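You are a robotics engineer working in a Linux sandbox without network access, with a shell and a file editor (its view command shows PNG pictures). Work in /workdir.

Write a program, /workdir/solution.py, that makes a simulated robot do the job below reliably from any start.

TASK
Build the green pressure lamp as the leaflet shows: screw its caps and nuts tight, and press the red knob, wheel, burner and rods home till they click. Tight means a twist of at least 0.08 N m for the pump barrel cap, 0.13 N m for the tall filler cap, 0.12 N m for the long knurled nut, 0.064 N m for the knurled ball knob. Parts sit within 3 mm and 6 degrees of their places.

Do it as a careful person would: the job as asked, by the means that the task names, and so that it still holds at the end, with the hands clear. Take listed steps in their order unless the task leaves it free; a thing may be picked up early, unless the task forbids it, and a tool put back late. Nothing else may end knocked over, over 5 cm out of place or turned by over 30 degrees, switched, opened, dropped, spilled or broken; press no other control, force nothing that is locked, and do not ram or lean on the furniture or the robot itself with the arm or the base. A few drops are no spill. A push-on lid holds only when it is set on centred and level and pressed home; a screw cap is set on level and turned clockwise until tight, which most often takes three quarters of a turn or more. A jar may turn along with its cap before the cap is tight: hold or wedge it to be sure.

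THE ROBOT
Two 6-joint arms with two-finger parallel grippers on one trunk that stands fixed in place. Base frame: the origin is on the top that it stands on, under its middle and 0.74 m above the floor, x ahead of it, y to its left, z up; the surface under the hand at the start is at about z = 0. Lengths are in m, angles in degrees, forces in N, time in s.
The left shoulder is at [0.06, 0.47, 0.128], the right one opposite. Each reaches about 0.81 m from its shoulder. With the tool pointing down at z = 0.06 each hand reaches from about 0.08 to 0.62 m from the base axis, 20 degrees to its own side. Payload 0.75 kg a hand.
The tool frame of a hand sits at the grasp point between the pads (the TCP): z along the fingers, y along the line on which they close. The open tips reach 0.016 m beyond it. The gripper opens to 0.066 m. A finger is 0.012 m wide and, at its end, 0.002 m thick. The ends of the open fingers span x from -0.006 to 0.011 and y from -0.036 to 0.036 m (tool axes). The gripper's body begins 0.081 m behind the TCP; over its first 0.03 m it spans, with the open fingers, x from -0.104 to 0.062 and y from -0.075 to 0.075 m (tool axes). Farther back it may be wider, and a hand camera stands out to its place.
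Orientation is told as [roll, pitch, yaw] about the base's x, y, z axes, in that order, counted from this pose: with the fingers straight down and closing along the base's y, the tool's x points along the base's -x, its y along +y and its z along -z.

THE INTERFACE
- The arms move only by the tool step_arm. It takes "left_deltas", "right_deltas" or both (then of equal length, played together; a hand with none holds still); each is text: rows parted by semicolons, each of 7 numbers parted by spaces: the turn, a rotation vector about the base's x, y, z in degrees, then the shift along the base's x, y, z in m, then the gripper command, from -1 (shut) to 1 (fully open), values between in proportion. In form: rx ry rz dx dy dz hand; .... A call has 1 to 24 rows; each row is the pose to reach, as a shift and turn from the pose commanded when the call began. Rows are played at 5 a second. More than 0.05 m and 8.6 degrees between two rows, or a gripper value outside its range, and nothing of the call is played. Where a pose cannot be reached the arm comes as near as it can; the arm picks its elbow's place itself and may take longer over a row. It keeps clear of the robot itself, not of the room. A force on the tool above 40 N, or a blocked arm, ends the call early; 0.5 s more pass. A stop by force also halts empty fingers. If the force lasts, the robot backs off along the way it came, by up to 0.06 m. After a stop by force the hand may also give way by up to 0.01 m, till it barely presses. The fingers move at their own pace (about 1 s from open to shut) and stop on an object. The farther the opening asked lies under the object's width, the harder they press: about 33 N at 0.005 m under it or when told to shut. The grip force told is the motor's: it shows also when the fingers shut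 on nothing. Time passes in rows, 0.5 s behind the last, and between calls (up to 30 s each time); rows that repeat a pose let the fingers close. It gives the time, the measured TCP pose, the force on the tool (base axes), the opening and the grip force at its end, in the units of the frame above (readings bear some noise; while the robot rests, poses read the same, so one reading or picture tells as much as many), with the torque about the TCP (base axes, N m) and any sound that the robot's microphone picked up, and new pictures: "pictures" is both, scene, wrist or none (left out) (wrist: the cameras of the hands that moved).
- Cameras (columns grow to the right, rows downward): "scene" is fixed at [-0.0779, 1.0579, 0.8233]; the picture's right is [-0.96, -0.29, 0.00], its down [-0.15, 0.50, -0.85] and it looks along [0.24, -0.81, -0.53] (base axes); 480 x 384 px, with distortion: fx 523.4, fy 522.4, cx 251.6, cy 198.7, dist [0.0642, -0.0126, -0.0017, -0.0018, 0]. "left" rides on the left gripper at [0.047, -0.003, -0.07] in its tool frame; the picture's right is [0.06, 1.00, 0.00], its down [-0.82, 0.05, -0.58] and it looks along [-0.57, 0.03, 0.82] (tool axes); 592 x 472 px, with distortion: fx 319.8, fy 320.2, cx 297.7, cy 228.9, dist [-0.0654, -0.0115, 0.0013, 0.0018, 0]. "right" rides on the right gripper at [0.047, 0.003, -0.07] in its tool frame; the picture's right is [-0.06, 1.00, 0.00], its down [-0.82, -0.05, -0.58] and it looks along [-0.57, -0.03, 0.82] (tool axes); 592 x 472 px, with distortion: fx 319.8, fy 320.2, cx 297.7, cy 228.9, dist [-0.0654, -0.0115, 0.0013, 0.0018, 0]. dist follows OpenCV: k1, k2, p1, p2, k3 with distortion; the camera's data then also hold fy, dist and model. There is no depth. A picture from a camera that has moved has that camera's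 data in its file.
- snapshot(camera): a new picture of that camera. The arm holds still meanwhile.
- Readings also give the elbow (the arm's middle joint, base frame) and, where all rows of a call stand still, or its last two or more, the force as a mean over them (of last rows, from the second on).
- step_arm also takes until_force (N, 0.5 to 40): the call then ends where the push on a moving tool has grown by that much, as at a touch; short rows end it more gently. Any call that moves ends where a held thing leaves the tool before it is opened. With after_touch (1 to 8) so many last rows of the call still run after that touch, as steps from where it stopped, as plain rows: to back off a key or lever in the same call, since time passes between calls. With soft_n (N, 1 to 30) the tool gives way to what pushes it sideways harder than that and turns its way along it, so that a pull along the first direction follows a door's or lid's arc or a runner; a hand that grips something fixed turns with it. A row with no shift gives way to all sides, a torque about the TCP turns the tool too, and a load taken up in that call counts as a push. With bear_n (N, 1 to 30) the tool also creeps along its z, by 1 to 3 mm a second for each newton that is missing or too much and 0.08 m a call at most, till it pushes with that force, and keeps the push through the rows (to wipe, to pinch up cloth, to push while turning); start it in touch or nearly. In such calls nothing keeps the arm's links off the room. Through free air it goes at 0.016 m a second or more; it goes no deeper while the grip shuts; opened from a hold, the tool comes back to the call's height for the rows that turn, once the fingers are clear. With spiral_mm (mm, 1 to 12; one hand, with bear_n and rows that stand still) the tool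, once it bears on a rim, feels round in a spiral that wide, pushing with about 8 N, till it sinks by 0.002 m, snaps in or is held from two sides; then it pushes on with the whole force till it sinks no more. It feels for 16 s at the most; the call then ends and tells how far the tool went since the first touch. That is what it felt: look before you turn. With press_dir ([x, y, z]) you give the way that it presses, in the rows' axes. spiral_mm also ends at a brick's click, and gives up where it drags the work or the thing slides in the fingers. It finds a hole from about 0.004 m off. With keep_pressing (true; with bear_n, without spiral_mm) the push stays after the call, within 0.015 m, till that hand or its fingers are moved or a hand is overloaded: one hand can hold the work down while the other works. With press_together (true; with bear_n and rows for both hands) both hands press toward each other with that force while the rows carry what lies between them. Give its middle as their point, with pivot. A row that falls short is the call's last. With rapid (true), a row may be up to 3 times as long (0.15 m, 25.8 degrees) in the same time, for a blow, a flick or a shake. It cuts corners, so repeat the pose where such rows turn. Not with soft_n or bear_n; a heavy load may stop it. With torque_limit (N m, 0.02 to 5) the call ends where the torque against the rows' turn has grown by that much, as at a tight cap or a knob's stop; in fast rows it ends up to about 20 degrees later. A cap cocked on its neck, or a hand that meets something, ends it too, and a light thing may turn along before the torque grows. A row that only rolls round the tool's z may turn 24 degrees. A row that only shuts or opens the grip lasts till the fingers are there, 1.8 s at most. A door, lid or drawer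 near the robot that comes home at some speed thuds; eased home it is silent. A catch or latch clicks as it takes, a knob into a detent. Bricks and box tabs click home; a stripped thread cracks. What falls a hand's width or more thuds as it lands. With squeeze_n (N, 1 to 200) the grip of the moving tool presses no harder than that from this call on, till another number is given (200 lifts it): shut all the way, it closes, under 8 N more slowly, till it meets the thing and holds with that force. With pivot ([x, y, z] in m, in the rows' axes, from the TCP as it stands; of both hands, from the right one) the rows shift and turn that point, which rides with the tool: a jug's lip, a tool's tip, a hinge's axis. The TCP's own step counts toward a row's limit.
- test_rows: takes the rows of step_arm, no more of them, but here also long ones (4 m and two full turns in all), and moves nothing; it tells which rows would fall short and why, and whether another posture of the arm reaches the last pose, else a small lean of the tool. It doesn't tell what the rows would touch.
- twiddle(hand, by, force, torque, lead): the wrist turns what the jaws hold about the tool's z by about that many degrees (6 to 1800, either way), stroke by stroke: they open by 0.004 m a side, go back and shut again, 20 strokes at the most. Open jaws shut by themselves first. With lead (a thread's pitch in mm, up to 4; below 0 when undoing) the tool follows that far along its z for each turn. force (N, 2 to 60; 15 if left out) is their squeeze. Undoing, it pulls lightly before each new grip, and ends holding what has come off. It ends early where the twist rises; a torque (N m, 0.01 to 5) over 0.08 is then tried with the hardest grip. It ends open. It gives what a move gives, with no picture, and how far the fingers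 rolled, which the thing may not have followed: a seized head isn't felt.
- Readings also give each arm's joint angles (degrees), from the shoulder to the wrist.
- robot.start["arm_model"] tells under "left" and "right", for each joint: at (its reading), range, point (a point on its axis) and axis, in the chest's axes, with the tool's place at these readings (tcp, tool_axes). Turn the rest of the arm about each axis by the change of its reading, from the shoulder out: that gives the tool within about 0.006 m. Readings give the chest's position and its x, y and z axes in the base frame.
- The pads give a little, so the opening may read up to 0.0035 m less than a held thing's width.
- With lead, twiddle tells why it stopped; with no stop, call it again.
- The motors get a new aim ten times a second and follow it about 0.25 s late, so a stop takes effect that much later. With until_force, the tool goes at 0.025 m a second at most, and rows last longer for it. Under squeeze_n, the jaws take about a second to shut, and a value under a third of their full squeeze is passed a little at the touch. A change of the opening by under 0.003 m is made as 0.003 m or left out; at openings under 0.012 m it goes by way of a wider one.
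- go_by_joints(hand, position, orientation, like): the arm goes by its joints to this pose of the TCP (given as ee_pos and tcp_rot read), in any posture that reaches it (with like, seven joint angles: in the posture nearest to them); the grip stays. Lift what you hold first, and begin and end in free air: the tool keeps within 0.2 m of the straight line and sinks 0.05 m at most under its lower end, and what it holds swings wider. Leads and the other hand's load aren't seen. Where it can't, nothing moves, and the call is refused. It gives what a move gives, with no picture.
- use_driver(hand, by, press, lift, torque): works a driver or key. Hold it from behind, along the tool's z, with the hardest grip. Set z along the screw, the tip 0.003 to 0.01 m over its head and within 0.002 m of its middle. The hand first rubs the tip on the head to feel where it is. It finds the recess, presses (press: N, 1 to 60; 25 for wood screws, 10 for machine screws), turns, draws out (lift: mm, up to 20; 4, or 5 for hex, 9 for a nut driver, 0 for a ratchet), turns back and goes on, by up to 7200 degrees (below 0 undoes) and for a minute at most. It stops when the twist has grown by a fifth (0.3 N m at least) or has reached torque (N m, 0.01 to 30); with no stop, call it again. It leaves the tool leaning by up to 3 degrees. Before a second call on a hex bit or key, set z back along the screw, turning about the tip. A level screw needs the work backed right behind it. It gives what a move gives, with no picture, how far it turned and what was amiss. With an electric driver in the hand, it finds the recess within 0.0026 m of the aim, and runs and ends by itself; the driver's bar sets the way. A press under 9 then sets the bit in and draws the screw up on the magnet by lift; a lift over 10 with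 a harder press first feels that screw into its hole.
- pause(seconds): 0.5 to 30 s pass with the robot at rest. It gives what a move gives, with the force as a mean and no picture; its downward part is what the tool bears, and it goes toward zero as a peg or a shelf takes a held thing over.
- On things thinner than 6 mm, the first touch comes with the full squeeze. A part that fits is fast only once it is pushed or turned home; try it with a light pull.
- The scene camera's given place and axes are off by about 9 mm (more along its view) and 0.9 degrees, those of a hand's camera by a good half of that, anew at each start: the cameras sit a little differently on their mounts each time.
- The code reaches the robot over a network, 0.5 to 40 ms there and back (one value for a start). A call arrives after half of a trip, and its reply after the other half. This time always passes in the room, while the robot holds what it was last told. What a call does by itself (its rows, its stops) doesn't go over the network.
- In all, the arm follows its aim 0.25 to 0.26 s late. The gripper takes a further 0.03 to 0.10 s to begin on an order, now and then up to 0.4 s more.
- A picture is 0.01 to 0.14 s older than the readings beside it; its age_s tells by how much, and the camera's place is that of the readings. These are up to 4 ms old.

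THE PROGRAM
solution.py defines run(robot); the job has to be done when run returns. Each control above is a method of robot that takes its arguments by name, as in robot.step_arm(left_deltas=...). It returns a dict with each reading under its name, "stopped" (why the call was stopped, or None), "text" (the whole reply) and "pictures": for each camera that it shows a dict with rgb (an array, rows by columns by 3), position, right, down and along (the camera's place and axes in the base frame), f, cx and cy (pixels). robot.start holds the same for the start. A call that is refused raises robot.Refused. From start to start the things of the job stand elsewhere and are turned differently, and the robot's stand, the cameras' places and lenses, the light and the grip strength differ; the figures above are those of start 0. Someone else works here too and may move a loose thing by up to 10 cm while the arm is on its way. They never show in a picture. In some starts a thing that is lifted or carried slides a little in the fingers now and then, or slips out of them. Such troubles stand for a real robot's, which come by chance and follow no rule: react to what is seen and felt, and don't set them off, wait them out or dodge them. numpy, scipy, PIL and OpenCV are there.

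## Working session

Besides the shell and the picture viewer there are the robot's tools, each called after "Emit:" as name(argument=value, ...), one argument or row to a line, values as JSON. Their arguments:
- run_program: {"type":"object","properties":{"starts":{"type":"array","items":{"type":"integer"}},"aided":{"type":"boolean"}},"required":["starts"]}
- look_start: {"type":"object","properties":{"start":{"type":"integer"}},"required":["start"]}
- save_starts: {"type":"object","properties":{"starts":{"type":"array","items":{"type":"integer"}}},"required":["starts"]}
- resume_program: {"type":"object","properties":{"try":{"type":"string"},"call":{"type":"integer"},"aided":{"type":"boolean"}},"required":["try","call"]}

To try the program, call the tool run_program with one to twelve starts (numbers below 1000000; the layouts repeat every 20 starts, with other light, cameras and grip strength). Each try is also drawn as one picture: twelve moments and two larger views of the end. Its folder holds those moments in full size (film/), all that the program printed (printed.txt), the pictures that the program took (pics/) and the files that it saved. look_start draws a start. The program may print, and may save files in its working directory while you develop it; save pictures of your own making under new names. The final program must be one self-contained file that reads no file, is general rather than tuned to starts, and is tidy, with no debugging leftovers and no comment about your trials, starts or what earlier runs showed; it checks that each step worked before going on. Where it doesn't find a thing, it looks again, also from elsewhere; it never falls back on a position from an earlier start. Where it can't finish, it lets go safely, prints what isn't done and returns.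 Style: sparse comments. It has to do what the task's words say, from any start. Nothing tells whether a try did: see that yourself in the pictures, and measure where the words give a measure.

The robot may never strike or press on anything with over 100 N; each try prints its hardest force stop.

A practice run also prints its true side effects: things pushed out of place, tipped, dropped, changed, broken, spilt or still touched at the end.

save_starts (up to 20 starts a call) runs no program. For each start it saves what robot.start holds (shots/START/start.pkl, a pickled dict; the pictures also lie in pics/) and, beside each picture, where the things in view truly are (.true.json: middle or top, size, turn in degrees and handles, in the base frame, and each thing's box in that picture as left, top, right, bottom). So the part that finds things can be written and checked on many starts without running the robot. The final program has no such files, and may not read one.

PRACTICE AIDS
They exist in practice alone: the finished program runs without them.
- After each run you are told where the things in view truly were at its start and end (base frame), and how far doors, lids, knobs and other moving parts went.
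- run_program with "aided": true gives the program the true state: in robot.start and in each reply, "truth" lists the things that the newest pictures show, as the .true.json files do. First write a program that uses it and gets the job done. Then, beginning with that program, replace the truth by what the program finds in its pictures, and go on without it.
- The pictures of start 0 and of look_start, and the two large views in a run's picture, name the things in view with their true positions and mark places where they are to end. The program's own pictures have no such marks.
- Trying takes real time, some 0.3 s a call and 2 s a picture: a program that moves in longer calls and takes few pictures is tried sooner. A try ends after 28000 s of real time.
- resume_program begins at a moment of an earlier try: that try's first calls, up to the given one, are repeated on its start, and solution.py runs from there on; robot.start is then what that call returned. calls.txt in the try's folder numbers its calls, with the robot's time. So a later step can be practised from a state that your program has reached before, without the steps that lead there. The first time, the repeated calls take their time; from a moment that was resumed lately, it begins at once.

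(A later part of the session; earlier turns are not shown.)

```bash
cd /workdir/dev; cat p6_find.py p7_plan.py p8_survey.py
```

```text
# ---------------------------------------------------------------- finding things

class Chart:
    """A picture made ready for searching: undistorted maps of edges by direction, of colours and of what is hidden."""

    HALF = np.array([330, 264])
    COARSE = 4

    def __init__(self, view, known):
        self.view = view
        grid = np.stack(np.meshgrid(*[np.arange(-h, h, dtype=np.float32) for h in self.HALF]), -1)
        rgb = view.sample(view.rgb, grid)
        coarse = grid[2::self.COARSE, 2::self.COARSE]
        depth, stuff, _ = (v.reshape(coarse.shape[:2]) for v in cast(known + view.hands, view.T[:3, 3], view.rays(coarse.reshape(-1, 2))))
        blind = cv2.dilate((np.isin(stuff, (FINGER, BODY)) | ~view.within(coarse)).astype(np.uint8), np.ones((3, 3)))
        self.depth = np.where(blind, 0, depth)
        tones = rgb @ OPPONENT.T
        gx, gy = (cv2.Sobel(tones, -1, *d) / 4 for d in ((1, 0), (0, 1)))
        xx, xy, yy = (gx * gx).sum(2), (gx * gy).sum(2), (gy * gy).sum(2)
        power = (xx + yy) / (2 * cv2.blur(tones[..., 0], (5, 5)) + 80) ** 2
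        strength, angle = power / (power + 0.06 ** 2), np.arctan2(2 * xy, xx - yy)
        self.edges = []
        for a in np.arange(8) * np.pi / 4:
            edge = cv2.dilate(strength * np.maximum(np.cos(angle - np.float32(a)), 0) ** 2, np.ones((3, 3)))
            self.edges.append((100 * (cv2.blur(edge, (3, 3)) - 0.5 * cv2.blur(edge, (21, 21)))).astype(np.int8))
        self.edges = np.array(self.edges)
        tones = view.tones(cv2.blur(rgb, (3, 3)))
        self.colours = np.array([(100 * evidence(stuff, tones)).astype(np.int8) for stuff in range(ANY + 1)])

    def at(self, uv):
        u, v = (np.clip(uv[..., k] + self.HALF[k] + 0.5, 0, 2 * self.HALF[k] - 1).astype(np.int32) for k in (0, 1))
        return v, u

    def tint(self, stuff, P):
        """The evidence for the stuff at the points, 0 where they cannot be seen."""
        v, u = self.at(self.view.project(P))
        seen = self.depth[v // self.COARSE, u // self.COARSE] > norm(P - self.view.T[:3, 3], axis=-1) - 12 * MM
        return self.colours[stuff, v, u] * seen / 100

    def scores(self, thing, shifts, step=6.0, inset=2.5):
        """For each shift of the thing: the sums of edge and of colour evidence, and the number of points seen."""
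        view = self.view
        edges = Edges(view, [thing], [thing], step, whole=True)
        P = edges.P.astype(np.float32) + shifts[:, None].astype(np.float32)
        uv = view.project(P)
        v, u = self.at(uv)
        seen = self.depth[v // self.COARSE, u // self.COARSE] > norm(P - view.T[:3, 3], axis=2) - 12 * MM
        way = np.round(np.arctan2(*edges.normal.T[::-1]) / (np.pi / 8)).astype(int) % 8
        colour = 0
        for side, stuff, other in zip((-inset, inset), edges.stuff, edges.stuff[::-1]):
            there = self.at(uv + side * edges.normal)
            colour = colour + np.where(stuff == GREY, -0.5 * np.maximum(self.colours[(other, *there)], 0),
                                       self.colours[(stuff, *there)])
        return np.array([(self.edges[way, v, u] * seen).sum(1) / 100, (colour * seen).sum(1) / 100, seen.sum(1)])


def square(half, pitch):
    s = np.arange(-half, half + pitch / 2, pitch) * MM
    return np.array([(x, y, 0) for x in s for y in s])


def lock(world, view, half):
    """Finds the tank within half millimetres of where it is thought to be, and the board from there."""
    tank, arm = world.things['tank'], view.arm
    chart, shifts = Chart(view, []), square(half, 4)
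    _, colour, seen = chart.scores(tank, shifts, 14.0, 7.0)
    shift = shifts[np.argmax(colour / (seen + 60))]
    middle = tank.T[:3, 3] + 0.06 * Z
    g = view.slopes((middle + shift)[None])[0]
    H = np.c_[g, np.cross(middle + shift, g)] @ -arm.camera_sway(len(world.P))
    gain = world.P @ H.T @ np.linalg.inv(H @ world.P @ H.T + 7 ** 2 * np.eye(2))
    dx = gain @ g @ shift
    for member in world.members:
        member.correct(member.state(), dx[member.slot])
    world.P = world.P - gain @ H @ world.P


def polish(thing, views, known, S):
    """Fits one part to several pictures; returns the share of its edges that matched, and their number."""
    start, hits = thing.local, np.zeros(0)
    for reach in (9, 4, 3):
        seen = [(view, Edges(view, [thing], [thing, *known, *view.hands], 3.5)) for view in views]
        seen = [(view, edges) for view, edges in seen if len(edges.P)]
        if not seen:
            return 0.0, 0
        centre = apply(thing.T, thing.cloud.mean(0))
        J = np.vstack([np.c_[e.push, np.cross(e.P - centre, e.push)] for _, e in seen])
        offsets, merit = (np.vstack(v) for v in zip(*[crossings(view, e, reach) for view, e in seen]))
        L = lever(centre - thing.T[:3, 3])
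        z0 = np.linalg.solve(L, gap(thing.local, start))
        d, _, _, hits = match(J, offsets, merit, S, z0, explore(J, offsets, merit, S, reach) if reach > 4 else np.zeros(6))
        thing.local = nudge(thing.local, L @ d)
    return hits.mean(), len(hits)


def attitudes(name, fallen):
    """The turns in which a part may stand, or lie."""
    if name == 'burner':
        return [rot(Z * yaw) @ rot(Y * 72 * DEG) @ rot(Z * roll * DEG)
                for yaw in np.arange(40) * 9 * DEG for roll in (150, 180, 210)]
    lying = [rot(Z * yaw) @ rot(Y * 90 * DEG) for yaw in np.arange(24) * 15 * DEG]
    if name == 'nut' and not fallen:
        return lying[:12]
    return [np.eye(3)] + fallen * (lying + [rot(X * np.pi)])


def candidates(part, charts, known, zone, turns, extra=()):
    """The poses in the zone (two corners) that best explain the pictures, as (share, number, pose)."""
    low, high = np.array(zone, float) * MM
    counts = np.ceil((high - low) / 0.11).astype(int)
    size = (high - low) / counts
    grid = np.array(list(itertools.product(*[np.arange(-s / 2, s / 2 + 2 * MM, 3 * MM) for s in size], [0.0])))
    middle = (part.cloud.min(0) + part.cloud.max(0)) / 2 * Z
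    stuff, rough = part.shapes[0].stuff[-2 if part.name == 'hood' else 1], []
    for R, tile in itertools.product(turns, np.ndindex(*counts)):
        centre = np.r_[low + (np.array(tile) + 0.5) * size, ((middle - part.cloud) @ R[2]).max()]
        shifts = grid + floor(centre + grid)[:, None] * Z
        if stuff in (BRASS, GREEN, RED, DARK):
            marks = (centre + shifts)[:, None] + 4 * MM * np.array([X, -X, Y, -Y])
            shifts = shifts[sum(chart.tint(stuff, marks).mean(1) for chart in charts) > 0.3]
        if len(shifts):
            thing = part.at(frame(centre - R @ middle, R))
            edge, colour, seen = sum(chart.scores(thing, shifts) for chart in charts)
            score = (edge + 0.25 * colour) / (seen + 0.3 * seen.max() + 20)
            for _ in range(3):
                k = score.argmax()
                rough.append((score[k], centre + shifts[k], shifted(thing.local, shifts[k])))
                score[norm(shifts - shifts[k], axis=1) < 15 * MM] = -9
    poses, places = list(extra), []
    for score, place, T in sorted(rough, key=lambda r: -r[0]):
        if len(places) < 5 and score > 0 and all(norm(place - other) > 10 * MM for other in places):
            poses, places = poses + [T], places + [place]
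    found, loose = [], spread([3, 3, 2], [10, 10, 10] if part.name == 'burner' else [3, 3, 8])
    for T in poses:
        thing = part.at(T)
        found.append((*polish(thing, [chart.view for chart in charts], known, loose), thing.local))
    return sorted(found, key=lambda f: -f[0])


def enough(name):
    """The share of a part's edges that has to match."""
    return 0.33 if name == 'burner' else 0.45


def find(world, zones, charts, fallen=False):
    """Enters the parts that the pictures show in their zones; the best match has first claim to a spot."""
    known, options = list(world.things.values()), []
    for name, zone in zones.items():
        middle = np.r_[np.mean(zone, 0) * MM, 0]
        near = sorted(charts, key=lambda chart: norm(chart.view.T[:3, 3] + 0.2 * chart.view.T[:3, 2] - middle))
        racked = [HOMES[name]] if name in HOMES else []
        for share, count, T in candidates(world.kit[name], near[:4 if name in LARGE else 9], known, zone,
                                          attitudes(name, fallen), racked):
            options.append((share * count / (count + 6) - enough(name), name, T))
    for merit, name, T in sorted(options, key=lambda option: -option[0]):
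        others = cKDTree(np.vstack([apply(t.T, t.cloud) for t in world.things.values()][1:]))
        crowded = (others.query(apply(T, world.kit[name].outline))[0] < 4 * MM).mean() > 0.2
        if merit > 0 and name not in world.things and not crowded:
            world.put(name, T, spread(1, 3))


# ---------------------------------------------------------------- planning

LEAFLET = np.array([(0.255 + 0.65 * z, y, z) for y in np.arange(-0.2, 0.221, 0.03) for z in np.arange(0, 0.25, 0.03)])
HAND_CLOUD = np.vstack([hull.cloud(15 * MM) for hull in HAND])
STRAIN = np.array([1.0, 1.0, 0.8, 0.5, 0.4, 0.25])
WIDE = 15 * MM


def floor(P):
    """The height of the board, of the table, or of the clutter that may lie at the board's ends."""
    x, y = P[..., 0], np.abs(P[..., 1])
    return np.where(y > 0.45, 0.08, np.where((np.abs(x - 0.03) < 0.162) & (y < 0.413), BOARD_TOP * MM, 0))


def strain(Q):
    """How near the joints are to their limits, from 0 upward; infinite beyond them."""
    room = np.nan_to_num(np.minimum(Q - LIMITS[0], LIMITS[1] - Q), nan=-1)
    stretch = 5 * np.exp(-np.abs(Q[..., 2] - LIMITS[0, 2]) / (13 * DEG))
    return np.where(room.min(-1) > 0, np.exp(-np.abs(room) / (10 * DEG)).sum(-1) + stretch, np.inf)


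def between(A, B, pitch=4 * MM):
    """Poses along the straight line from A to B."""
    d = gap(B, A)
    return np.array([nudge(A, d * s) for s in np.linspace(0, 1, 2 + int(max(norm(d[:3]), 0.1 * norm(d[3:])) / pitch))])


class Room:
    """What one arm has to keep clear of, as points with radii."""

    def __init__(self, arm, skip=(), close=(), postures=()):
        """The things in close may be come near to; postures are those that the other arm is going to take."""
        self.arm, other = arm, arm.other
        foot = apply(arm.base, -arm.shoulder)
        groups = [(LEAFLET, 0.02), (np.linspace(foot, foot + 0.7 * Z, 24), 0.055)]
        groups += [(apply(t.T, t.cloud), 0) for t in arm.world.things.values() if t not in (*skip, *close, arm.held)]
        for q in [other.q] * (other not in skip) + list(postures):
            T, joints = other.posed(q)
            groups += [(apply(T, HAND_CLOUD), 0.01), *[(apply(T @ t.local, t.cloud[::2]), 0.003) for t in other.fingers],
                       (np.linspace(joints[1:3], joints[2:4], 12).reshape(-1, 3), 0.055)]
        self.strict = sum(len(points) for points, _ in groups)
        groups += [(apply(t.T, t.cloud), 0) for t in close]
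        self.points = np.vstack([points for points, _ in groups]).astype(np.float32)
        self.radii = np.concatenate([np.full(len(points), radius) for points, radius in groups])
        self.tree = cKDTree(self.points)

    def margins(self, Q, opening, load=None):
        """How far the hand and its load (points in the tool's axes) stay clear at each posture."""
        margins = np.full(len(Q), -1.0)
        valid = np.flatnonzero(np.isfinite(strain(Q)))
        for k in np.array_split(valid, len(valid) // 24 + 1) if len(valid) else ():
            margins[k] = self.measure(*self.arm.posed(Q[k]), opening, load)
        return margins

    def measure(self, T, joints, opening, load):
        t, R = T[:, None, :3, 3], T[:, :3, :3]
        corners = np.vstack([h.corners for h in HAND] +
                            [h.corners + side * Y * opening / 2 for side in (-1, 1) for h in FINGERS[side]])
        corners = corners @ R.swapaxes(1, 2) + t
        out = corners[..., 2] - floor(corners)
        out[:, -32:] += 4 * MM * (out[:, -32:] > 1.2 * MM) * (self.strict < len(self.points))
        out = np.minimum(out.min(1), 0.04)
        out = np.minimum.reduce([out, joints[:, 2, 1] + 0.53, joints[:, 3, 2] - 0.07, 0.21 - joints[:, 3, 0]])
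        near = np.flatnonzero(((self.points > corners.min((0, 1)) - 0.08) & (self.points < corners.max((0, 1)) + 0.08)).all(1))
        local = (self.points[near] - t.astype(np.float32)) @ R.astype(np.float32)
        local[..., 1] = np.abs(local[..., 1])
        pose, k = np.nonzero((np.abs(local + np.float32([0.02, 0, 0.11])) < np.float32([0.15, 0.13, 0.17])).all(2))
        p, k = local[pose, k], near[k]
        far = np.minimum.reduce([(hull.planes[:, :3] @ (p - shift).T + hull.planes[:, 3:]).max(0) - spare
                                 for hulls, shift, spare in ((HAND, 0, 3 * MM), (FINGERS[1], Y * opening / 2, 0))
                                 for hull in hulls]) - self.radii[k]
        np.minimum.at(out, pose, far + 5 * MM * (k >= self.strict) * (far > 0.7 * MM))
        links = np.linspace(joints[:, 2], joints[:, 3], 6, axis=1)
        groups = [(links, 0.045)] + ([] if load is None else [(load @ R.swapaxes(1, 2) + t, 0)])
        for points, radius in groups:
            far, k = self.tree.query(points, distance_upper_bound=radius + 0.05)
            far = np.minimum(far - self.radii[k % len(self.radii)], points[..., 2] - floor(points))
            out = np.minimum(out, far.min(1) - radius)
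        return out

    def route(self, goal, opening):
        """A clear joint path from where the arm is, by a lazily checked road map."""
        arm = self.arm
        load = None if arm.held is None else apply(arm.held.local, arm.held.outline)
        ends = np.array([arm.q.clip(LIMITS[0] + 1e-3, LIMITS[1] - 1e-3), goal])
        tight, tips = self.margins(ends, opening, load), arm.posed(ends)[0][:, :3, 3]

        def leg(a, b):
            return np.linspace(a, b, 2 + int(norm((b - a) * [0.7, 0.7, 0.5, 0.3, 0.3, 0.12]) / 0.012))

        def clear(Q):
            away = norm(arm.posed(Q)[0][:, None, :3, 3] - tips, axis=2)
            need = np.minimum((tight - 1.5 * MM + 0.2 * away).min(1), WIDE)
            return all((self.margins(Q[k::4], opening, load) >= need[k::4]).all() for k in (2, 0, 1, 3))

        if clear(leg(*ends)):
            return leg(*ends)
        for count in (60, 300):
            along = RANDOM.uniform(-0.4, 1.4, (count, 1)).clip(0, 1)
            Q = ends[0] + along * (ends[1] - ends[0])
            T = arm.posed(Q)[0]
            T[:, :3, 3] += RANDOM.uniform((-1, -1, 0), 1, (count, 3)) ** 3 * [0.15, 0.15, 0] + RANDOM.random((count, 1)) * 0.22 * Z
            Q = np.r_[arm.solve(T), Q + RANDOM.normal([0, -20, -5, 0, 0, 0], [20, 15, 15, 8, 15, 15], Q.shape) * DEG]
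            Q = np.r_[ends, Q[self.margins(Q, opening, load) > WIDE + 3 * MM]]
            cost = norm((Q[:, None] - Q) * STRAIN, axis=2) + 0.15
            passed = set()
            for _ in range(count * 2):
                length, before = dijkstra(cost, indices=1, return_predecessors=True)
                if not np.isfinite(length[0]):
                    break
                path = [0]
                while path[-1] != 1:
                    path.append(before[path[-1]])
                for a, b in zip(path, path[1:]):
                    if (a, b) not in passed and not clear(leg(Q[a], Q[b])):
                        cost[a, b] = cost[b, a] = np.inf
                        break
                    passed.add((a, b))
                else:
                    return np.vstack([leg(Q[a], Q[b]) for a, b in zip(path, path[1:])])
        raise Trouble(f'the {arm.side} arm finds no clear way')


def travel(arm, goal, opening=None):
    """Goes to a posture through free air."""
    path = Room(arm).route(goal, max(arm.opening, opening or 0))
    path[0] = arm.q
    if opening is not None:
        arm.hand = 2 * opening / OPEN - 1
    if not arm.follow(path, 30 * MM if arm.held is None else 24 * MM, True):
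        raise Trouble(f'the {arm.side} arm was stopped on its way')
    if not arm.sure and Room(arm).margins(arm.q[None], arm.opening)[0] > 12 * MM:
        arm.anchor()


def line(arm, goal, stride=15 * MM):
    """Moves the tool straight to a pose."""
    Q = arm.solve(between(arm.T, goal))
    if not np.isfinite(Q).all() or np.abs(np.diff(Q, axis=0)).max() > 20 * DEG:
        raise Trouble(f'the {arm.side} arm cannot reach that far')
    if not arm.follow(Q - Q[0] + arm.q, stride):
        raise Trouble(f'the {arm.side} arm was stopped')


def creep(arm, goal, point):
    """One small move to the goal, minding most where a point of the tool gets to, and sparing joints that would
    have to turn back. Returns whether there was anything to gain."""
    weight = 1 / np.r_[0.15 * MM, 0.15 * MM, 0.5 * MM, 0.4 * DEG, 0.4 * DEG, 0.4 * DEG]
    e = weight * gap(goal @ frame(point), arm.T @ frame(point))
    J = weight[:, None] * lever(-arm.T[:3, :3] @ point) @ np.kron(np.eye(2), arm.base[:3, :3]) @ arm.J
    least, best = e @ e - 3, None
    for free in np.array(list(itertools.product((0, 1), repeat=6))[1:]):
        dq = np.linalg.solve((J * free).T @ (J * free) + np.eye(6) / DEG ** 2, (J * free).T @ e)
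        cost = norm(J @ dq - e) ** 2 + free @ ((np.sign(dq) != arm.slack) * [2, 30, 15, 2, 3, 1] + 0.2)
        if cost < least:
            least, best = cost, dq
    say('     creep', e / weight / np.r_[[MM] * 3, [DEG] * 3], None if best is None else best / DEG, arm.slack, arm.force)  #D
    if best is not None and not arm.follow(np.array([arm.q, arm.q + best]), 4 * MM):
        raise Trouble(f'the {arm.side} arm was stopped')
    return best is not None


def above(arm, goal, point):
    return apply(arm.T, point)[2] - apply(goal, point)[2]


def steer(arm, goal, point, steps=4, spare=1.2 * MM):
    """Creeps to the goal; the tool may stay under it by spare."""
    for _ in range(steps):
        height = above(arm, goal, point)
        if not creep(arm, shifted(goal, np.clip(height, -spare, 0) * Z), point):
            break


def lower(arm, goal, point):
    """Creeps down the upright line to the goal, or until the tool meets something; returns how far it fell short."""
    calm = max(arm.force[2], 3.0)
    for _ in range(60):
        height = above(arm, goal, point)
        stride = min(height, 2.5 * MM) if height < 9 * MM else min(height - 6.5 * MM, 10 * MM)
        if height < 0.7 * MM or not creep(arm, shifted(goal, (height - stride) * Z), point):
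            break
        if height - above(arm, goal, point) > 0.7 * stride:
            calm = min(max(arm.force[2], 2.0), calm + 1.5)
        if arm.force[2] > calm + 6:
            break
    return above(arm, goal, point)


def sights(arm, target, distances, slopes):
    """Postures from which the camera sees the target clear of the fingers, with each one's line of sight."""
    grid = itertools.product(np.arange(0, 360, 15.0), slopes, (0, -35, 35, -70, 70, -110, 110), distances)
    way, slope, roll, far = (np.array(list(grid)) * [DEG, DEG, DEG, 1]).T
    V = spins(Z, way) @ spins(Y, np.pi / 2 + slope)
    R = V @ spins(Z, roll) @ rot(Y * 17 * DEG)
    Q = arm.solve(frames(target - far[:, None] * V[:, :, 2] - R @ arm.mount[:3, 3], R))
    k = np.isfinite(strain(Q))
    return Q[k], V[k, :, 2], far[k], roll[k]


def visit(arm, Q, cost, postures=(), suits=None):
    """Goes to the cheapest of the postures Q that is clear and suits."""
    room = Room(arm, postures=postures)
    order = np.argsort(cost + 0.6 * strain(Q) + 0.15 * norm((Q - arm.q) * STRAIN, axis=1))[:1200]
    for k in np.array_split(order, len(order) // 24 + 1):
        for i in k[room.margins(Q[k], OPEN) > WIDE + 8 * MM]:
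            if suits is None or suits(i):
                return travel(arm, Q[i], OPEN)
    raise Trouble(f'the {arm.side} arm finds no place to look from')


def aim(arm, target, way, slope, far):
    """Points the camera at the target, as nearly as it can along that heading and slope (degrees)."""
    Q, lines, distance, roll = sights(arm, target, far * np.array([0.85, 1, 1.2]), slope + np.array([-24, -12, 0, 10]))
    wish = heading(way * DEG) * np.cos(slope * DEG) - Z * np.sin(slope * DEG)
    visit(arm, Q, 2 * norm(lines - wish, axis=1) + 2 * np.abs(distance / far - 1) + 0.3 * np.abs(roll))


# ---------------------------------------------------------------- looking round

SURVEY = [('left', (-30, 170), -30, 65), ('left', (0, 260), -80, 55), ('left', (-150, -40), -80, 55),
          ('right', (-140, -110), 70, 65), ('right', (-160, -240), 100, 70), ('right', (-20, -150), 100, 65),
          ('right', (40, -160), 30, 62), ('right', (110, -300), 0, 58), ('right', (-30, -320), 20, 70),
          ('right', (-50, -320), -40, 60), ('right', (40, -350), -50, 65)]


def look(arm):
    """Takes a picture and places it by what stands firm."""
    view = arm.world.snap(arm)
    view.placed = arm.world.register(view)
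    return view


def get_bearings(world):
    tank, views = world.put('tank', spot(0, 0, BOARD_TOP), spread([0.7, 0.7, 0.1], [0.1, 0.1, 1])), []
    for arm, side in ((world.left, 1), (world.right, -1)):
        for way, slope in ((-60, 55), (-40, 62), (-80, 50), (-55, 68)):
            aim(arm, np.array([0, 0.04 * side, 0.06]), way * side, slope, 0.3)
            view = world.snap(arm)
            any(world.fit([view], arm.fingers, 0.6, spread(0.3, 0.3)) > 0.6 for _ in range(3))
            before = world.save()
            lock(world, view, 100)
            if world.register(view, [world.board, tank], 0.47):
                views.append(view)
                break
            world.load(before)
        else:
            raise Trouble('the tank is not to be seen')
    return views


def survey(world):
    """Finds the board, both arms' errors and the parts."""
    views = get_bearings(world)
    for name, T in HOMES.items():
        if name not in ZONES:
            world.put(name, T, spread([0.7, 0.7, 0.1], [0.5, 0.5, 1]))
    for side, at, way, slope in SURVEY:
        arm = getattr(world, side)
        aim(arm, np.r_[at, 15] * MM, way, slope, 0.3)
        views.append(look(arm))
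    known = list(world.things.values())
    find(world, ZONES, [Chart(view, known) for view in views if view.placed])
```

```bash
cd /workdir/dev; cat p9_grasp.py pa_hands.py
```

```text
# ---------------------------------------------------------------- the leaflet (millimetres and degrees)

class Place:
    """A pose in the frame of a host. A part gets there from above, through gates: at each, a height on its own axis
    (the mouth) meets a point of another thing. A turn by period makes no difference (0: no turn does)."""

    def __init__(self, host, local, gates=(), period=0):
        self.host, self.local, self.period = host, local, period
        self.gates = [(mouth * MM, guide, np.array(point) * MM) for mouth, guide, point in gates]

    def pose(self, world, part=None):
        """The place in the board's frame, turned as nearly as may be like the part."""
        T = world.things[self.host].T @ self.local
        if part is None:
            return T
        R = T[:3, :3].T @ swing(part.T[:3, 2], T[:3, 2]) @ part.T[:3, :3]
        yaw = np.arctan2(R[1, 0], R[0, 0]) / DEG
        return T @ spot(0, 0, 0, self.period * round(yaw / self.period) if self.period else yaw)

    def heights(self, world):
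        """How far above the place the part meets each gate."""
        level = self.pose(world)[2, 3]
        return [apply(world.things[guide].T, point)[2] - mouth - level for mouth, guide, point in self.gates]

    def lift(self, world):
        return max([0, *self.heights(world)]) + 18 * MM


class Step:
    """One part: where it first rests on the tank, how much deeper it then goes, and how it is gripped: the fingers
    close on width, radius away from its axis, and reach down to the height low."""

    def __init__(self, name, at, gates, width, low, radius=0.0, period=0, how='set', deeper=0.0, twist=0.0):
        self.name, self.how, self.twist = name, how, twist
        self.place, self.deeper = Place('tank', spot(*at), gates, period), deeper * MM
        self.width, self.low, self.radius = width * MM, low * MM, radius * MM


PUMP, FILLER, VALVE, FEED, MIDDLE = (0, -58), (0, 58), (-58, 0), (-27, 0), (0, 0)
STEPS = [
    Step('plunger', (*PUMP, 28), [(0, 'tank', (*PUMP, 76))], 5.9, 52),
    Step('pump cap', (*PUMP, 73.4), [(0, 'plunger', (0, 0, 64.6)), (11, 'plunger', (0, 0, 64.6)),
                                              (0, 'tank', (*PUMP, 76))], 27, 3.5, how='screw', deeper=5, twist=0.08),
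    Step('knob', (*PUMP, 88), [(0, 'plunger', (0, 0, 64.6))], 19.6, 3.5, how='press', deeper=2.5),
    Step('strainer', (*FILLER, 66.7), [(0, 'tank', (*FILLER, 79.7))], 20.9, 14.5),
    Step('wheel', (*VALVE, 78.5), [(0, 'tank', (*VALVE, 84))], 28.3, 3.5, how='press', deeper=2.5),
    Step('filler cap', (*FILLER, 74.3), [(0, 'strainer', (0, 0, 20.1)), (0, 'tank', (*FILLER, 79.7))], 29, 8,
         how='screw', deeper=5, twist=0.13),
    Step('collar', (*MIDDLE, 64), [(0, 'tank', (*MIDDLE, 126)), (0, 'tank', (*MIDDLE, 92))], 1.9, 32, 39.1),
    Step('plate', (*MIDDLE, 110), [(0, 'tank', (*MIDDLE, 126))], 2.3, 3.8, 51.8, 360),
    Step('baffle', (*MIDDLE, 113), [(0, 'tank', (*MIDDLE, 126))], 25.7, 3.8, period=360),
    Step('generator', (*FEED, 116), [(0, 'tank', (*FEED, 126))], 5.7, 52),
    Step('nut', (*FEED, 120), [(0, 'generator', (0, 0, 82)), (26, 'generator', (0, 0, 82)),
                                        (0, 'tank', (*FEED, 127))], 20.6, 17, how='screw', deeper=5, twist=0.12),
    Step('burner', (*MIDDLE, 115), [(0, 'tank', (*MIDDLE, 123.1))], 5.9, 101, period=360, how='press', deeper=2.5),
    *[Step(f'rod {k + 1}', (*at, 115), [(0, 'plate', (*at, 12.8))], 5.9, 66, how='press', deeper=2.5)
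      for k, at in enumerate(BOSSES)],
    Step('globe', (*MIDDLE, 112.5), [(0, 'burner', (0, 0, 156.7)), (0, 'plate', (0, 0, 105)),
                                              (0, 'plate', (0, 0, 8.5))], 2.6, 84, 47.8),
    Step('ring', (*MIDDLE, 209), [(0, 'burner', (0, 0, 156.7)), (0, 'globe', (0, 0, 99))], 2.1, 4, 51.8,
         period=90, how='drop', deeper=11.5),
    Step('hood', (*MIDDLE, 203), [(0, 'burner', (0, 0, 156.7)), (46, 'burner', (0, 0, 156.7))], 58, 37),
    Step('ball', (*MIDDLE, 262), [(0, 'burner', (0, 0, 156.7))], 25, 5, how='screw', deeper=5, twist=0.064),
]


# ---------------------------------------------------------------- choosing grasps

LEANS, TURNS = np.arange(-170, 181, 10) * DEG, np.arange(24) * 15 * DEG
PAD, DEPTH, TIP = np.array([2.5, 0, 9.8]) * MM, 5.5 * MM, 5.1 * MM
PLAY = 4 * MM


def grasps(step, pad=PAD):
    """The tool's poses in the part's frame, by lean, wall and turn."""
    lean, wall, turn = np.meshgrid(LEANS, (-1, 1) if step.radius else (0,), TURNS, indexing='ij')
    R = spins(Z, turn) @ spins(Y, np.pi - lean)
    height = step.low + np.maximum(DEPTH * np.cos(lean) + TIP * np.abs(np.sin(lean)), 3 * MM)
    return frames(height[..., None] * Z + wall[..., None] * step.radius * R[..., 1] - R @ pad, R)


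def rate(room, T, lifts, opening):
    """The cost of each tool pose, reached from above; infinite where it cannot be had. Also gives the postures."""
    shape, T = T.shape[:-2], T.reshape(-1, 4, 4)
    Q = np.array([room.arm.solve(frames(T[:, :3, 3] + lift * Z, T[:, :3, :3])) for lift in lifts])
    cost = strain(Q).max(0) + (np.arccos(-T[:, 2, 2].clip(-1, 1)) / (45 * DEG)) ** 2 + 3 * T[:, 2, 1] ** 2
    cost[(T[:, 2, 2] > -0.15) | (np.abs(T[:, 2, 1]) > 0.6) | ~(np.ptp(Q, axis=0).max(1) < 70 * DEG)] = np.inf
    tightest = np.full(len(T), 1.0)
    for postures in Q:
        k = np.flatnonzero(np.isfinite(cost) & (tightest > 1.2 * MM))
        tightest[k] = np.minimum(tightest[k], room.margins(postures[k], opening))
    cost += np.where(tightest > 1.2 * MM, 4 * np.exp(-np.abs(tightest) / (3 * MM)), np.inf)
    return cost.reshape(shape), Q[0].reshape(*shape, 6)


def sweeps(cost, Q):
    """For each grasp of a cap: the cost of the best clockwise stroke that begins with it, and its angle."""
    worst, best, angle = cost, np.full(cost.shape, np.inf), np.zeros(cost.shape)
    for n in range(1, 13):
        smooth = np.abs(np.roll(Q, n, -2) - np.roll(Q, n - 1, -2)).max(-1) < 40 * DEG
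        worst = np.maximum(worst, np.where(smooth, np.roll(cost, n, -1), np.inf))
        better = worst + 12 / n < best
        best, angle = np.where(better, worst + 12 / n, best), np.where(better, n * 15 * DEG, angle)
    return best, angle


def headroom(step, part):
    """How far the hand has to rise to be clear of the part."""
    return max(0.035, apply(part.T, part.cloud)[:, 2].max() - apply(part.T, Z * step.low)[2] + 0.018)


def pick_costs(arm, step, part, pad=PAD):
    if not step.place.period and abs(part.T[2, 2]) < 0.7:
        part.local = part.local @ spot(0, 0, 0, np.arctan2(part.T[2, 1], part.T[2, 0]) / DEG)
    room = Room(arm, [arm.other], [part, arm.world.board])
    return rate(room, part.T @ grasps(step, pad), headroom(step, part) * np.array([0, 0.4, 1]), step.width + 2 * PLAY)


class Plan:
    """A grasp that serves both to take a part and to put it at one of the places."""

    def __init__(self, arm, step, part, places):
        world, G, picks = arm.world, grasps(step), pick_costs(arm, step, part)[0]
        targets, period = [place.pose(world) for place in places], places[0].period
        self.arm, self.lift = arm, places[0].lift(world)
        room = Room(arm, [arm.other, part], [part.at(targets[0])] * (len(places) == 1))
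        T = np.array(targets)[:, None, None, None] @ G
        T[:, ~np.isfinite(picks).any(-1)] = np.nan
        puts, Q = rate(room, T, np.linspace(0, self.lift, 2 + int(self.lift / 0.04)), step.width + 1.5 * PLAY)
        link = np.where((np.subtract.outer(np.arange(24), np.arange(24)) * 15) % (period or 15), np.inf, 0)
        total = picks[..., None] + puts[..., None, :] + link
        k, lean, wall, first, second = np.unravel_index(total.argmin(), total.shape)
        self.cost, self.grasp, self.place = total.min(), G[lean, wall, first], places[k]
        self.target = T[k, lean, wall, second] @ inv(self.grasp)
        if np.isfinite(self.cost): say('  plan', step.name, arm.side, 'cost %.1f = %.1f + %.1f' % (self.cost, picks[lean, wall, first], puts[k, lean, wall, second]), 'lean %.0f turn %.0f>%.0f wall %d' % (LEANS[lean] / DEG, first * 15, second * 15, wall), Q[k, lean, wall, second] / DEG)  #D

    def postures(self):
        """Postures that the arm takes at the target, the lowest first."""
        poses = [shifted(self.target, h * Z) for h in np.linspace(0, self.lift, 2 + int(self.lift / 0.04))]
        return list(self.arm.solve(np.array(poses) @ self.grasp))


def watch(arm, part, T, opening, postures):
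    """Brings the idle arm to where it best sees the part at T, clear of the other arm's postures."""
    worker, ghost = arm.other, part.at(T)
    scene = [t for t in arm.world.things.values() if t is not part] + [ghost] + worker.bulk(postures[0], opening)
    target = apply(T, part.cloud.mean(0) * 0.7)

    def insight(eye, q, hiding):
        view = copy.copy(eye.view)
        view.T = eye.posed(q)[0] @ eye.mount
        edges = Edges(view, [ghost], hiding, 6.0)
        J = np.c_[edges.push, np.cross(edges.P - T[:3, 3], edges.push)]
        return J.T @ J * 15 / (len(J) + 40)

    known = np.linalg.inv(spread(2, 4)) + 0.1 * insight(worker, postures[0], scene[:-2])
    Q, lines, far, roll = sights(arm, target, np.array([0.14, 0.18, 0.24, 0.33]) + part.sizes.max() / 2, (14, 26, 38, 52))
    Q, far, roll = np.r_[Q, [arm.q]], np.r_[far, 0], np.r_[roll, 0]
    cost = 0.1 * np.abs(roll) + 0.3 * strain(Q) + 0.1 * norm((Q - arm.q) * STRAIN, axis=1)
    room, tried = Room(arm, postures=postures), []
    order = np.argsort(cost + 3 * far + RANDOM.random(len(Q)))[:900]
    for k in np.array_split(order, len(order) // 30 + 1):
        for i in k[room.margins(Q[k], OPEN) > WIDE + 8 * MM] if len(tried) < 50 else ():
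            doubt = np.sqrt(np.diag(np.linalg.inv(known + insight(arm, Q[i], scene + arm.bulk(Q[i], OPEN)[:2]))))
            tried.append((cost[i] + doubt[:5] @ [1 / MM, 1 / MM, 0.4 / MM, 0.4 / DEG, 0.4 / DEG], i))
    if not tried:
        raise Trouble(f'the {arm.side} arm finds no place to look from')
    say('  watch', len(tried), 'best %.2f' % min(tried)[0], 'own %.2f' % cost[min(tried)[1]], 'far %.2f' % far[min(tried)[1]])  #D
    travel(arm, Q[min(tried)[1]], OPEN)


# ---------------------------------------------------------------- handling

GIVE = 1 / np.array([60, 265, 300, 15, 45, 15])
AXLE = np.array([0.5, 0, 9.8]) * MM


def slippage(arm, shift, turn):
    """How a held part may have slid and swung between the pads."""
    L = lever(PAD - arm.held.local[:3, 3])
    return L @ spread(shift * np.array([1, 0.1, 1]), turn * np.array([0.25, 1, 0.15])) @ L.T


def track(views, part, near, far):
    """Fits one part to pictures. It is taken to have moved far only where that explains them clearly better.
    Returns whether it was seen."""
    world, need = views[0].arm.world, enough(part.name)
    before = world.save()
    best, most = before, need - 0.15
    for cov, handicap in ((near, 0.0), (0.2 * far, 0.08), (far, 0.13)):
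        world.load(before)
        world.blur(part, cov)
        share = world.fit(views, [part]) - handicap
        if share > most:
            best, most = world.save(), share
        if most > need + 0.15:
            break
    world.load(best)
    return best is not before


def observe(arm, part, near, far):
    """Looks at a part with both cameras."""
    views = [look(arm.other), look(arm)]
    if part is arm.held:
        arm.world.fit(views[:1], arm.fingers, 0.45, spread(0.2, 0.2))
    found = track(views, part, near, far)
    say('   observe', part.name, found, pose(part.T), 'local', pose(part.local))  #D
    return found


def check_load(arm, scale=0.3):
    return observe(arm, arm.held, slippage(arm, scale, 1.5 * scale), slippage(arm, 5, 10))


def approach(arm, step, part, grasp):
    """Brings the open fingers round the part."""
    travel(arm, arm.solve(shifted(part.T @ grasp, headroom(step, part) * Z)), min(step.width + 2 * PLAY, OPEN))
    if not track([look(arm)], part, spread([0.7, 0.7, 0.2], 0.7), spread([6, 6, 0.5], [2, 2, 8])):
        raise Trouble(f'the {part.name} is not where it was')
    line(arm, shifted(part.T @ grasp, 15 * MM * Z))
    track([look(arm)], part, spread(0.2, 0.2), spread([2, 2, 0.3], 1))
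    steer(arm, shifted(part.T @ grasp, 10 * MM * Z), PAD, 2, 3 * MM)
    goal = shifted(part.T @ grasp, -1.2 * MM * Z)
    if lower(arm, goal, PAD) > 3.5 * MM:
        raise Trouble(f'the fingers do not get round the {part.name}')
    if arm.force[2] < 7:
        steer(arm, goal, PAD, 2)


def close(arm, step):
    arm.grip(0)
    say('   gripped', 'opening %.1f' % (arm.opening / MM), arm.force)  #D
    if not max(step.width - 4 * MM, 1 * MM) < arm.opening < step.width + 2.5 * MM:
        raise Trouble(f'the {step.name} is not between the fingers')


def take(arm, step, part, grasp):
    """Grips the part and lifts it."""
    approach(arm, step, part, grasp)
    say('   at grasp', pose(inv(part.T @ grasp) @ arm.T))  #D
    close(arm, step)
    local, rise = inv(arm.T) @ part.T, headroom(step, part)
    arm.held, part.firm = part, False
    part.local = shifted(local, -Y * apply(local, apply(grasp, PAD))[1])
    arm.world.put(part.name, part.local, slippage(arm, 1, 2) + spread(0.3, 0.7), arm)
    line(arm, shifted(arm.T, rise * Z), 8 * MM)


def relax(arm):
    """Takes the push out of the joints."""
    arm.send([chain(arm.q + arm.lag(arm.q)[0])[0]])
    arm.slack = np.zeros(6)


def release(arm, step, host=None):
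    part = arm.held
    relax(arm)
    T = part.T
    arm.grip(step.width + 1.5 * PLAY)
    arm.held = None
    arm.world.put(part.name, T if host is None else inv(host.T) @ T, spread(1, 2), host)


def bring(arm, place):
    """Takes the held part through its gates and down to its place."""
    world, part = arm.world, arm.held

    def over(height):
        R = place.pose(world, part)[:3, :3]
        return frame(apply(world.things[guide].T, point) + (height - mouth) * Z, R) @ inv(part.local)

    for k, (mouth, guide, point) in enumerate(place.gates):
        for height in (9 * MM, 4.5 * MM):
            tip = apply(part.local, mouth * Z)
            if above(arm, over(height), tip) > -1.5 * MM:
                if k:
                    lower(arm, over(height), tip)
                else:
                    line(arm, over(min(height + 3 * MM, above(arm, over(0), tip))), 8 * MM)
                steer(arm, over(height), tip, 2, 2 * MM)
                check_load(arm)
        tip = apply(part.local, mouth * Z)
        steer(arm, over(2 * MM), tip)
        say('   gate', k, pose(part.T), 'off', (apply(arm.T, tip) - apply(over(0), tip)) / MM)  #D
        room = place.heights(world)[k]
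        if lower(arm, over(-min(3 * MM, room)), tip) > 1.5 * MM:
            raise Trouble(f'the {part.name} does not go on')
    short = lower(arm, over(-room - 6 * MM), tip)
    say('   down', pose(part.T), 'short %.1f' % (short / MM), arm.force)  #D
    relax(arm)
    world.jostle(0.7)
    check_load(arm)


def press(arm, step):
    """Pushes the held part down, ever harder, until it clicks."""
    middle, play = arm.lag(arm.q)
    world, lead, top = arm.world, middle - np.sign(arm.J[2]) * play * [0, 1, 1, 0, 0, 0], arm.T[2, 3]
    world.sounds.clear()
    for force in range(3, 50, 3):
        arm.send([chain(arm.q + lead - force * GIVE * arm.J[2])[0]])
        say('     press', force, pose(arm.held.T), arm.force, (angles(arm.command) - arm.q) / DEG, world.sounds)  #D
        if world.sounds or norm(arm.force) > 33 or top - arm.T[2, 3] > 9 * MM:
            break
    relax(arm)
    world.jostle(1.5)
    check_load(arm, 1)


def roll(arm, angle, **options):
    """Turns the last joint alone; returns whether it was let through."""
    steps = np.linspace(0, angle, 2 + int(abs(angle) / (8 * DEG)))[1:]
    return arm.send([arm.command @ frame(R=rot(Z * a)) for a in steps], **options)


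def circle(arm, axis, start, angles_, **options):
    """Turns the tool clockwise about the upright line through the point axis, between two angles from the pose start."""
    turns = np.linspace(*angles_, 2 + int(np.ptp(angles_) / (3 * DEG)))
    Q = arm.solve(np.array([frame(axis, rot(-Z * a)) @ shifted(start, -axis) for a in turns]))
    if not np.isfinite(Q).all():
        raise Trouble(f'the {arm.side} arm cannot turn that far')
    return arm.follow(Q + np.linspace(arm.q - Q[0], 0, len(Q)), **options)


def stroke_of(arm, step, part):
    """The cost of the arm's best stroke on a cap, with its grasp and angle."""
    cost, Q = pick_costs(arm, step, part, AXLE)
    cost, angle = sweeps(cost + 3 * (np.abs(LEANS) > 0)[:, None, None], Q)
    k = np.unravel_index(cost.argmin(), cost.shape)
    say('  stroke plan', arm.side, 'cost %.1f lean %.0f turn %.0f angle %.0f' % (cost[k], LEANS[k[0]] / DEG, k[2] * 15, angle[k] / DEG), Q[k] / DEG)  #D
    return cost[k], arm, grasps(step, AXLE)[k], angle[k]


def move(step, part, plan):
    """Takes a part and puts it at the plan's place."""
    arm, world, place = plan.arm, plan.arm.world, plan.place
    pick = [arm.solve(shifted(part.T @ plan.grasp, h * Z)) for h in (0, headroom(step, part))]
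    watch(arm.other, part, plan.target, step.width, plan.postures() + pick)
    take(arm, step, part, plan.grasp)
    travel(arm, arm.solve(shifted(plan.target, plan.lift * Z) @ inv(part.local)))
    check_load(arm, 1)
    bring(arm, place)
    if place is step.place and step.how == 'press':
        press(arm, step)
    release(arm, step, world.things[place.host])
    line(arm, shifted(arm.T, min(headroom(step, part), plan.lift) * Z))
    observe(arm, part, spread(0.3, 0.5), spread(4, 4))
    part.firm = True


def build_in(world, step):
    part = world.things[step.name]
    plan = min((Plan(arm, step, part, [step.place]) for arm in world.arms), key=lambda plan: plan.cost)
    if not np.isfinite(plan.cost):
        raise Trouble(f'no grasp serves for the {part.name}')
    move(step, part, plan)
```

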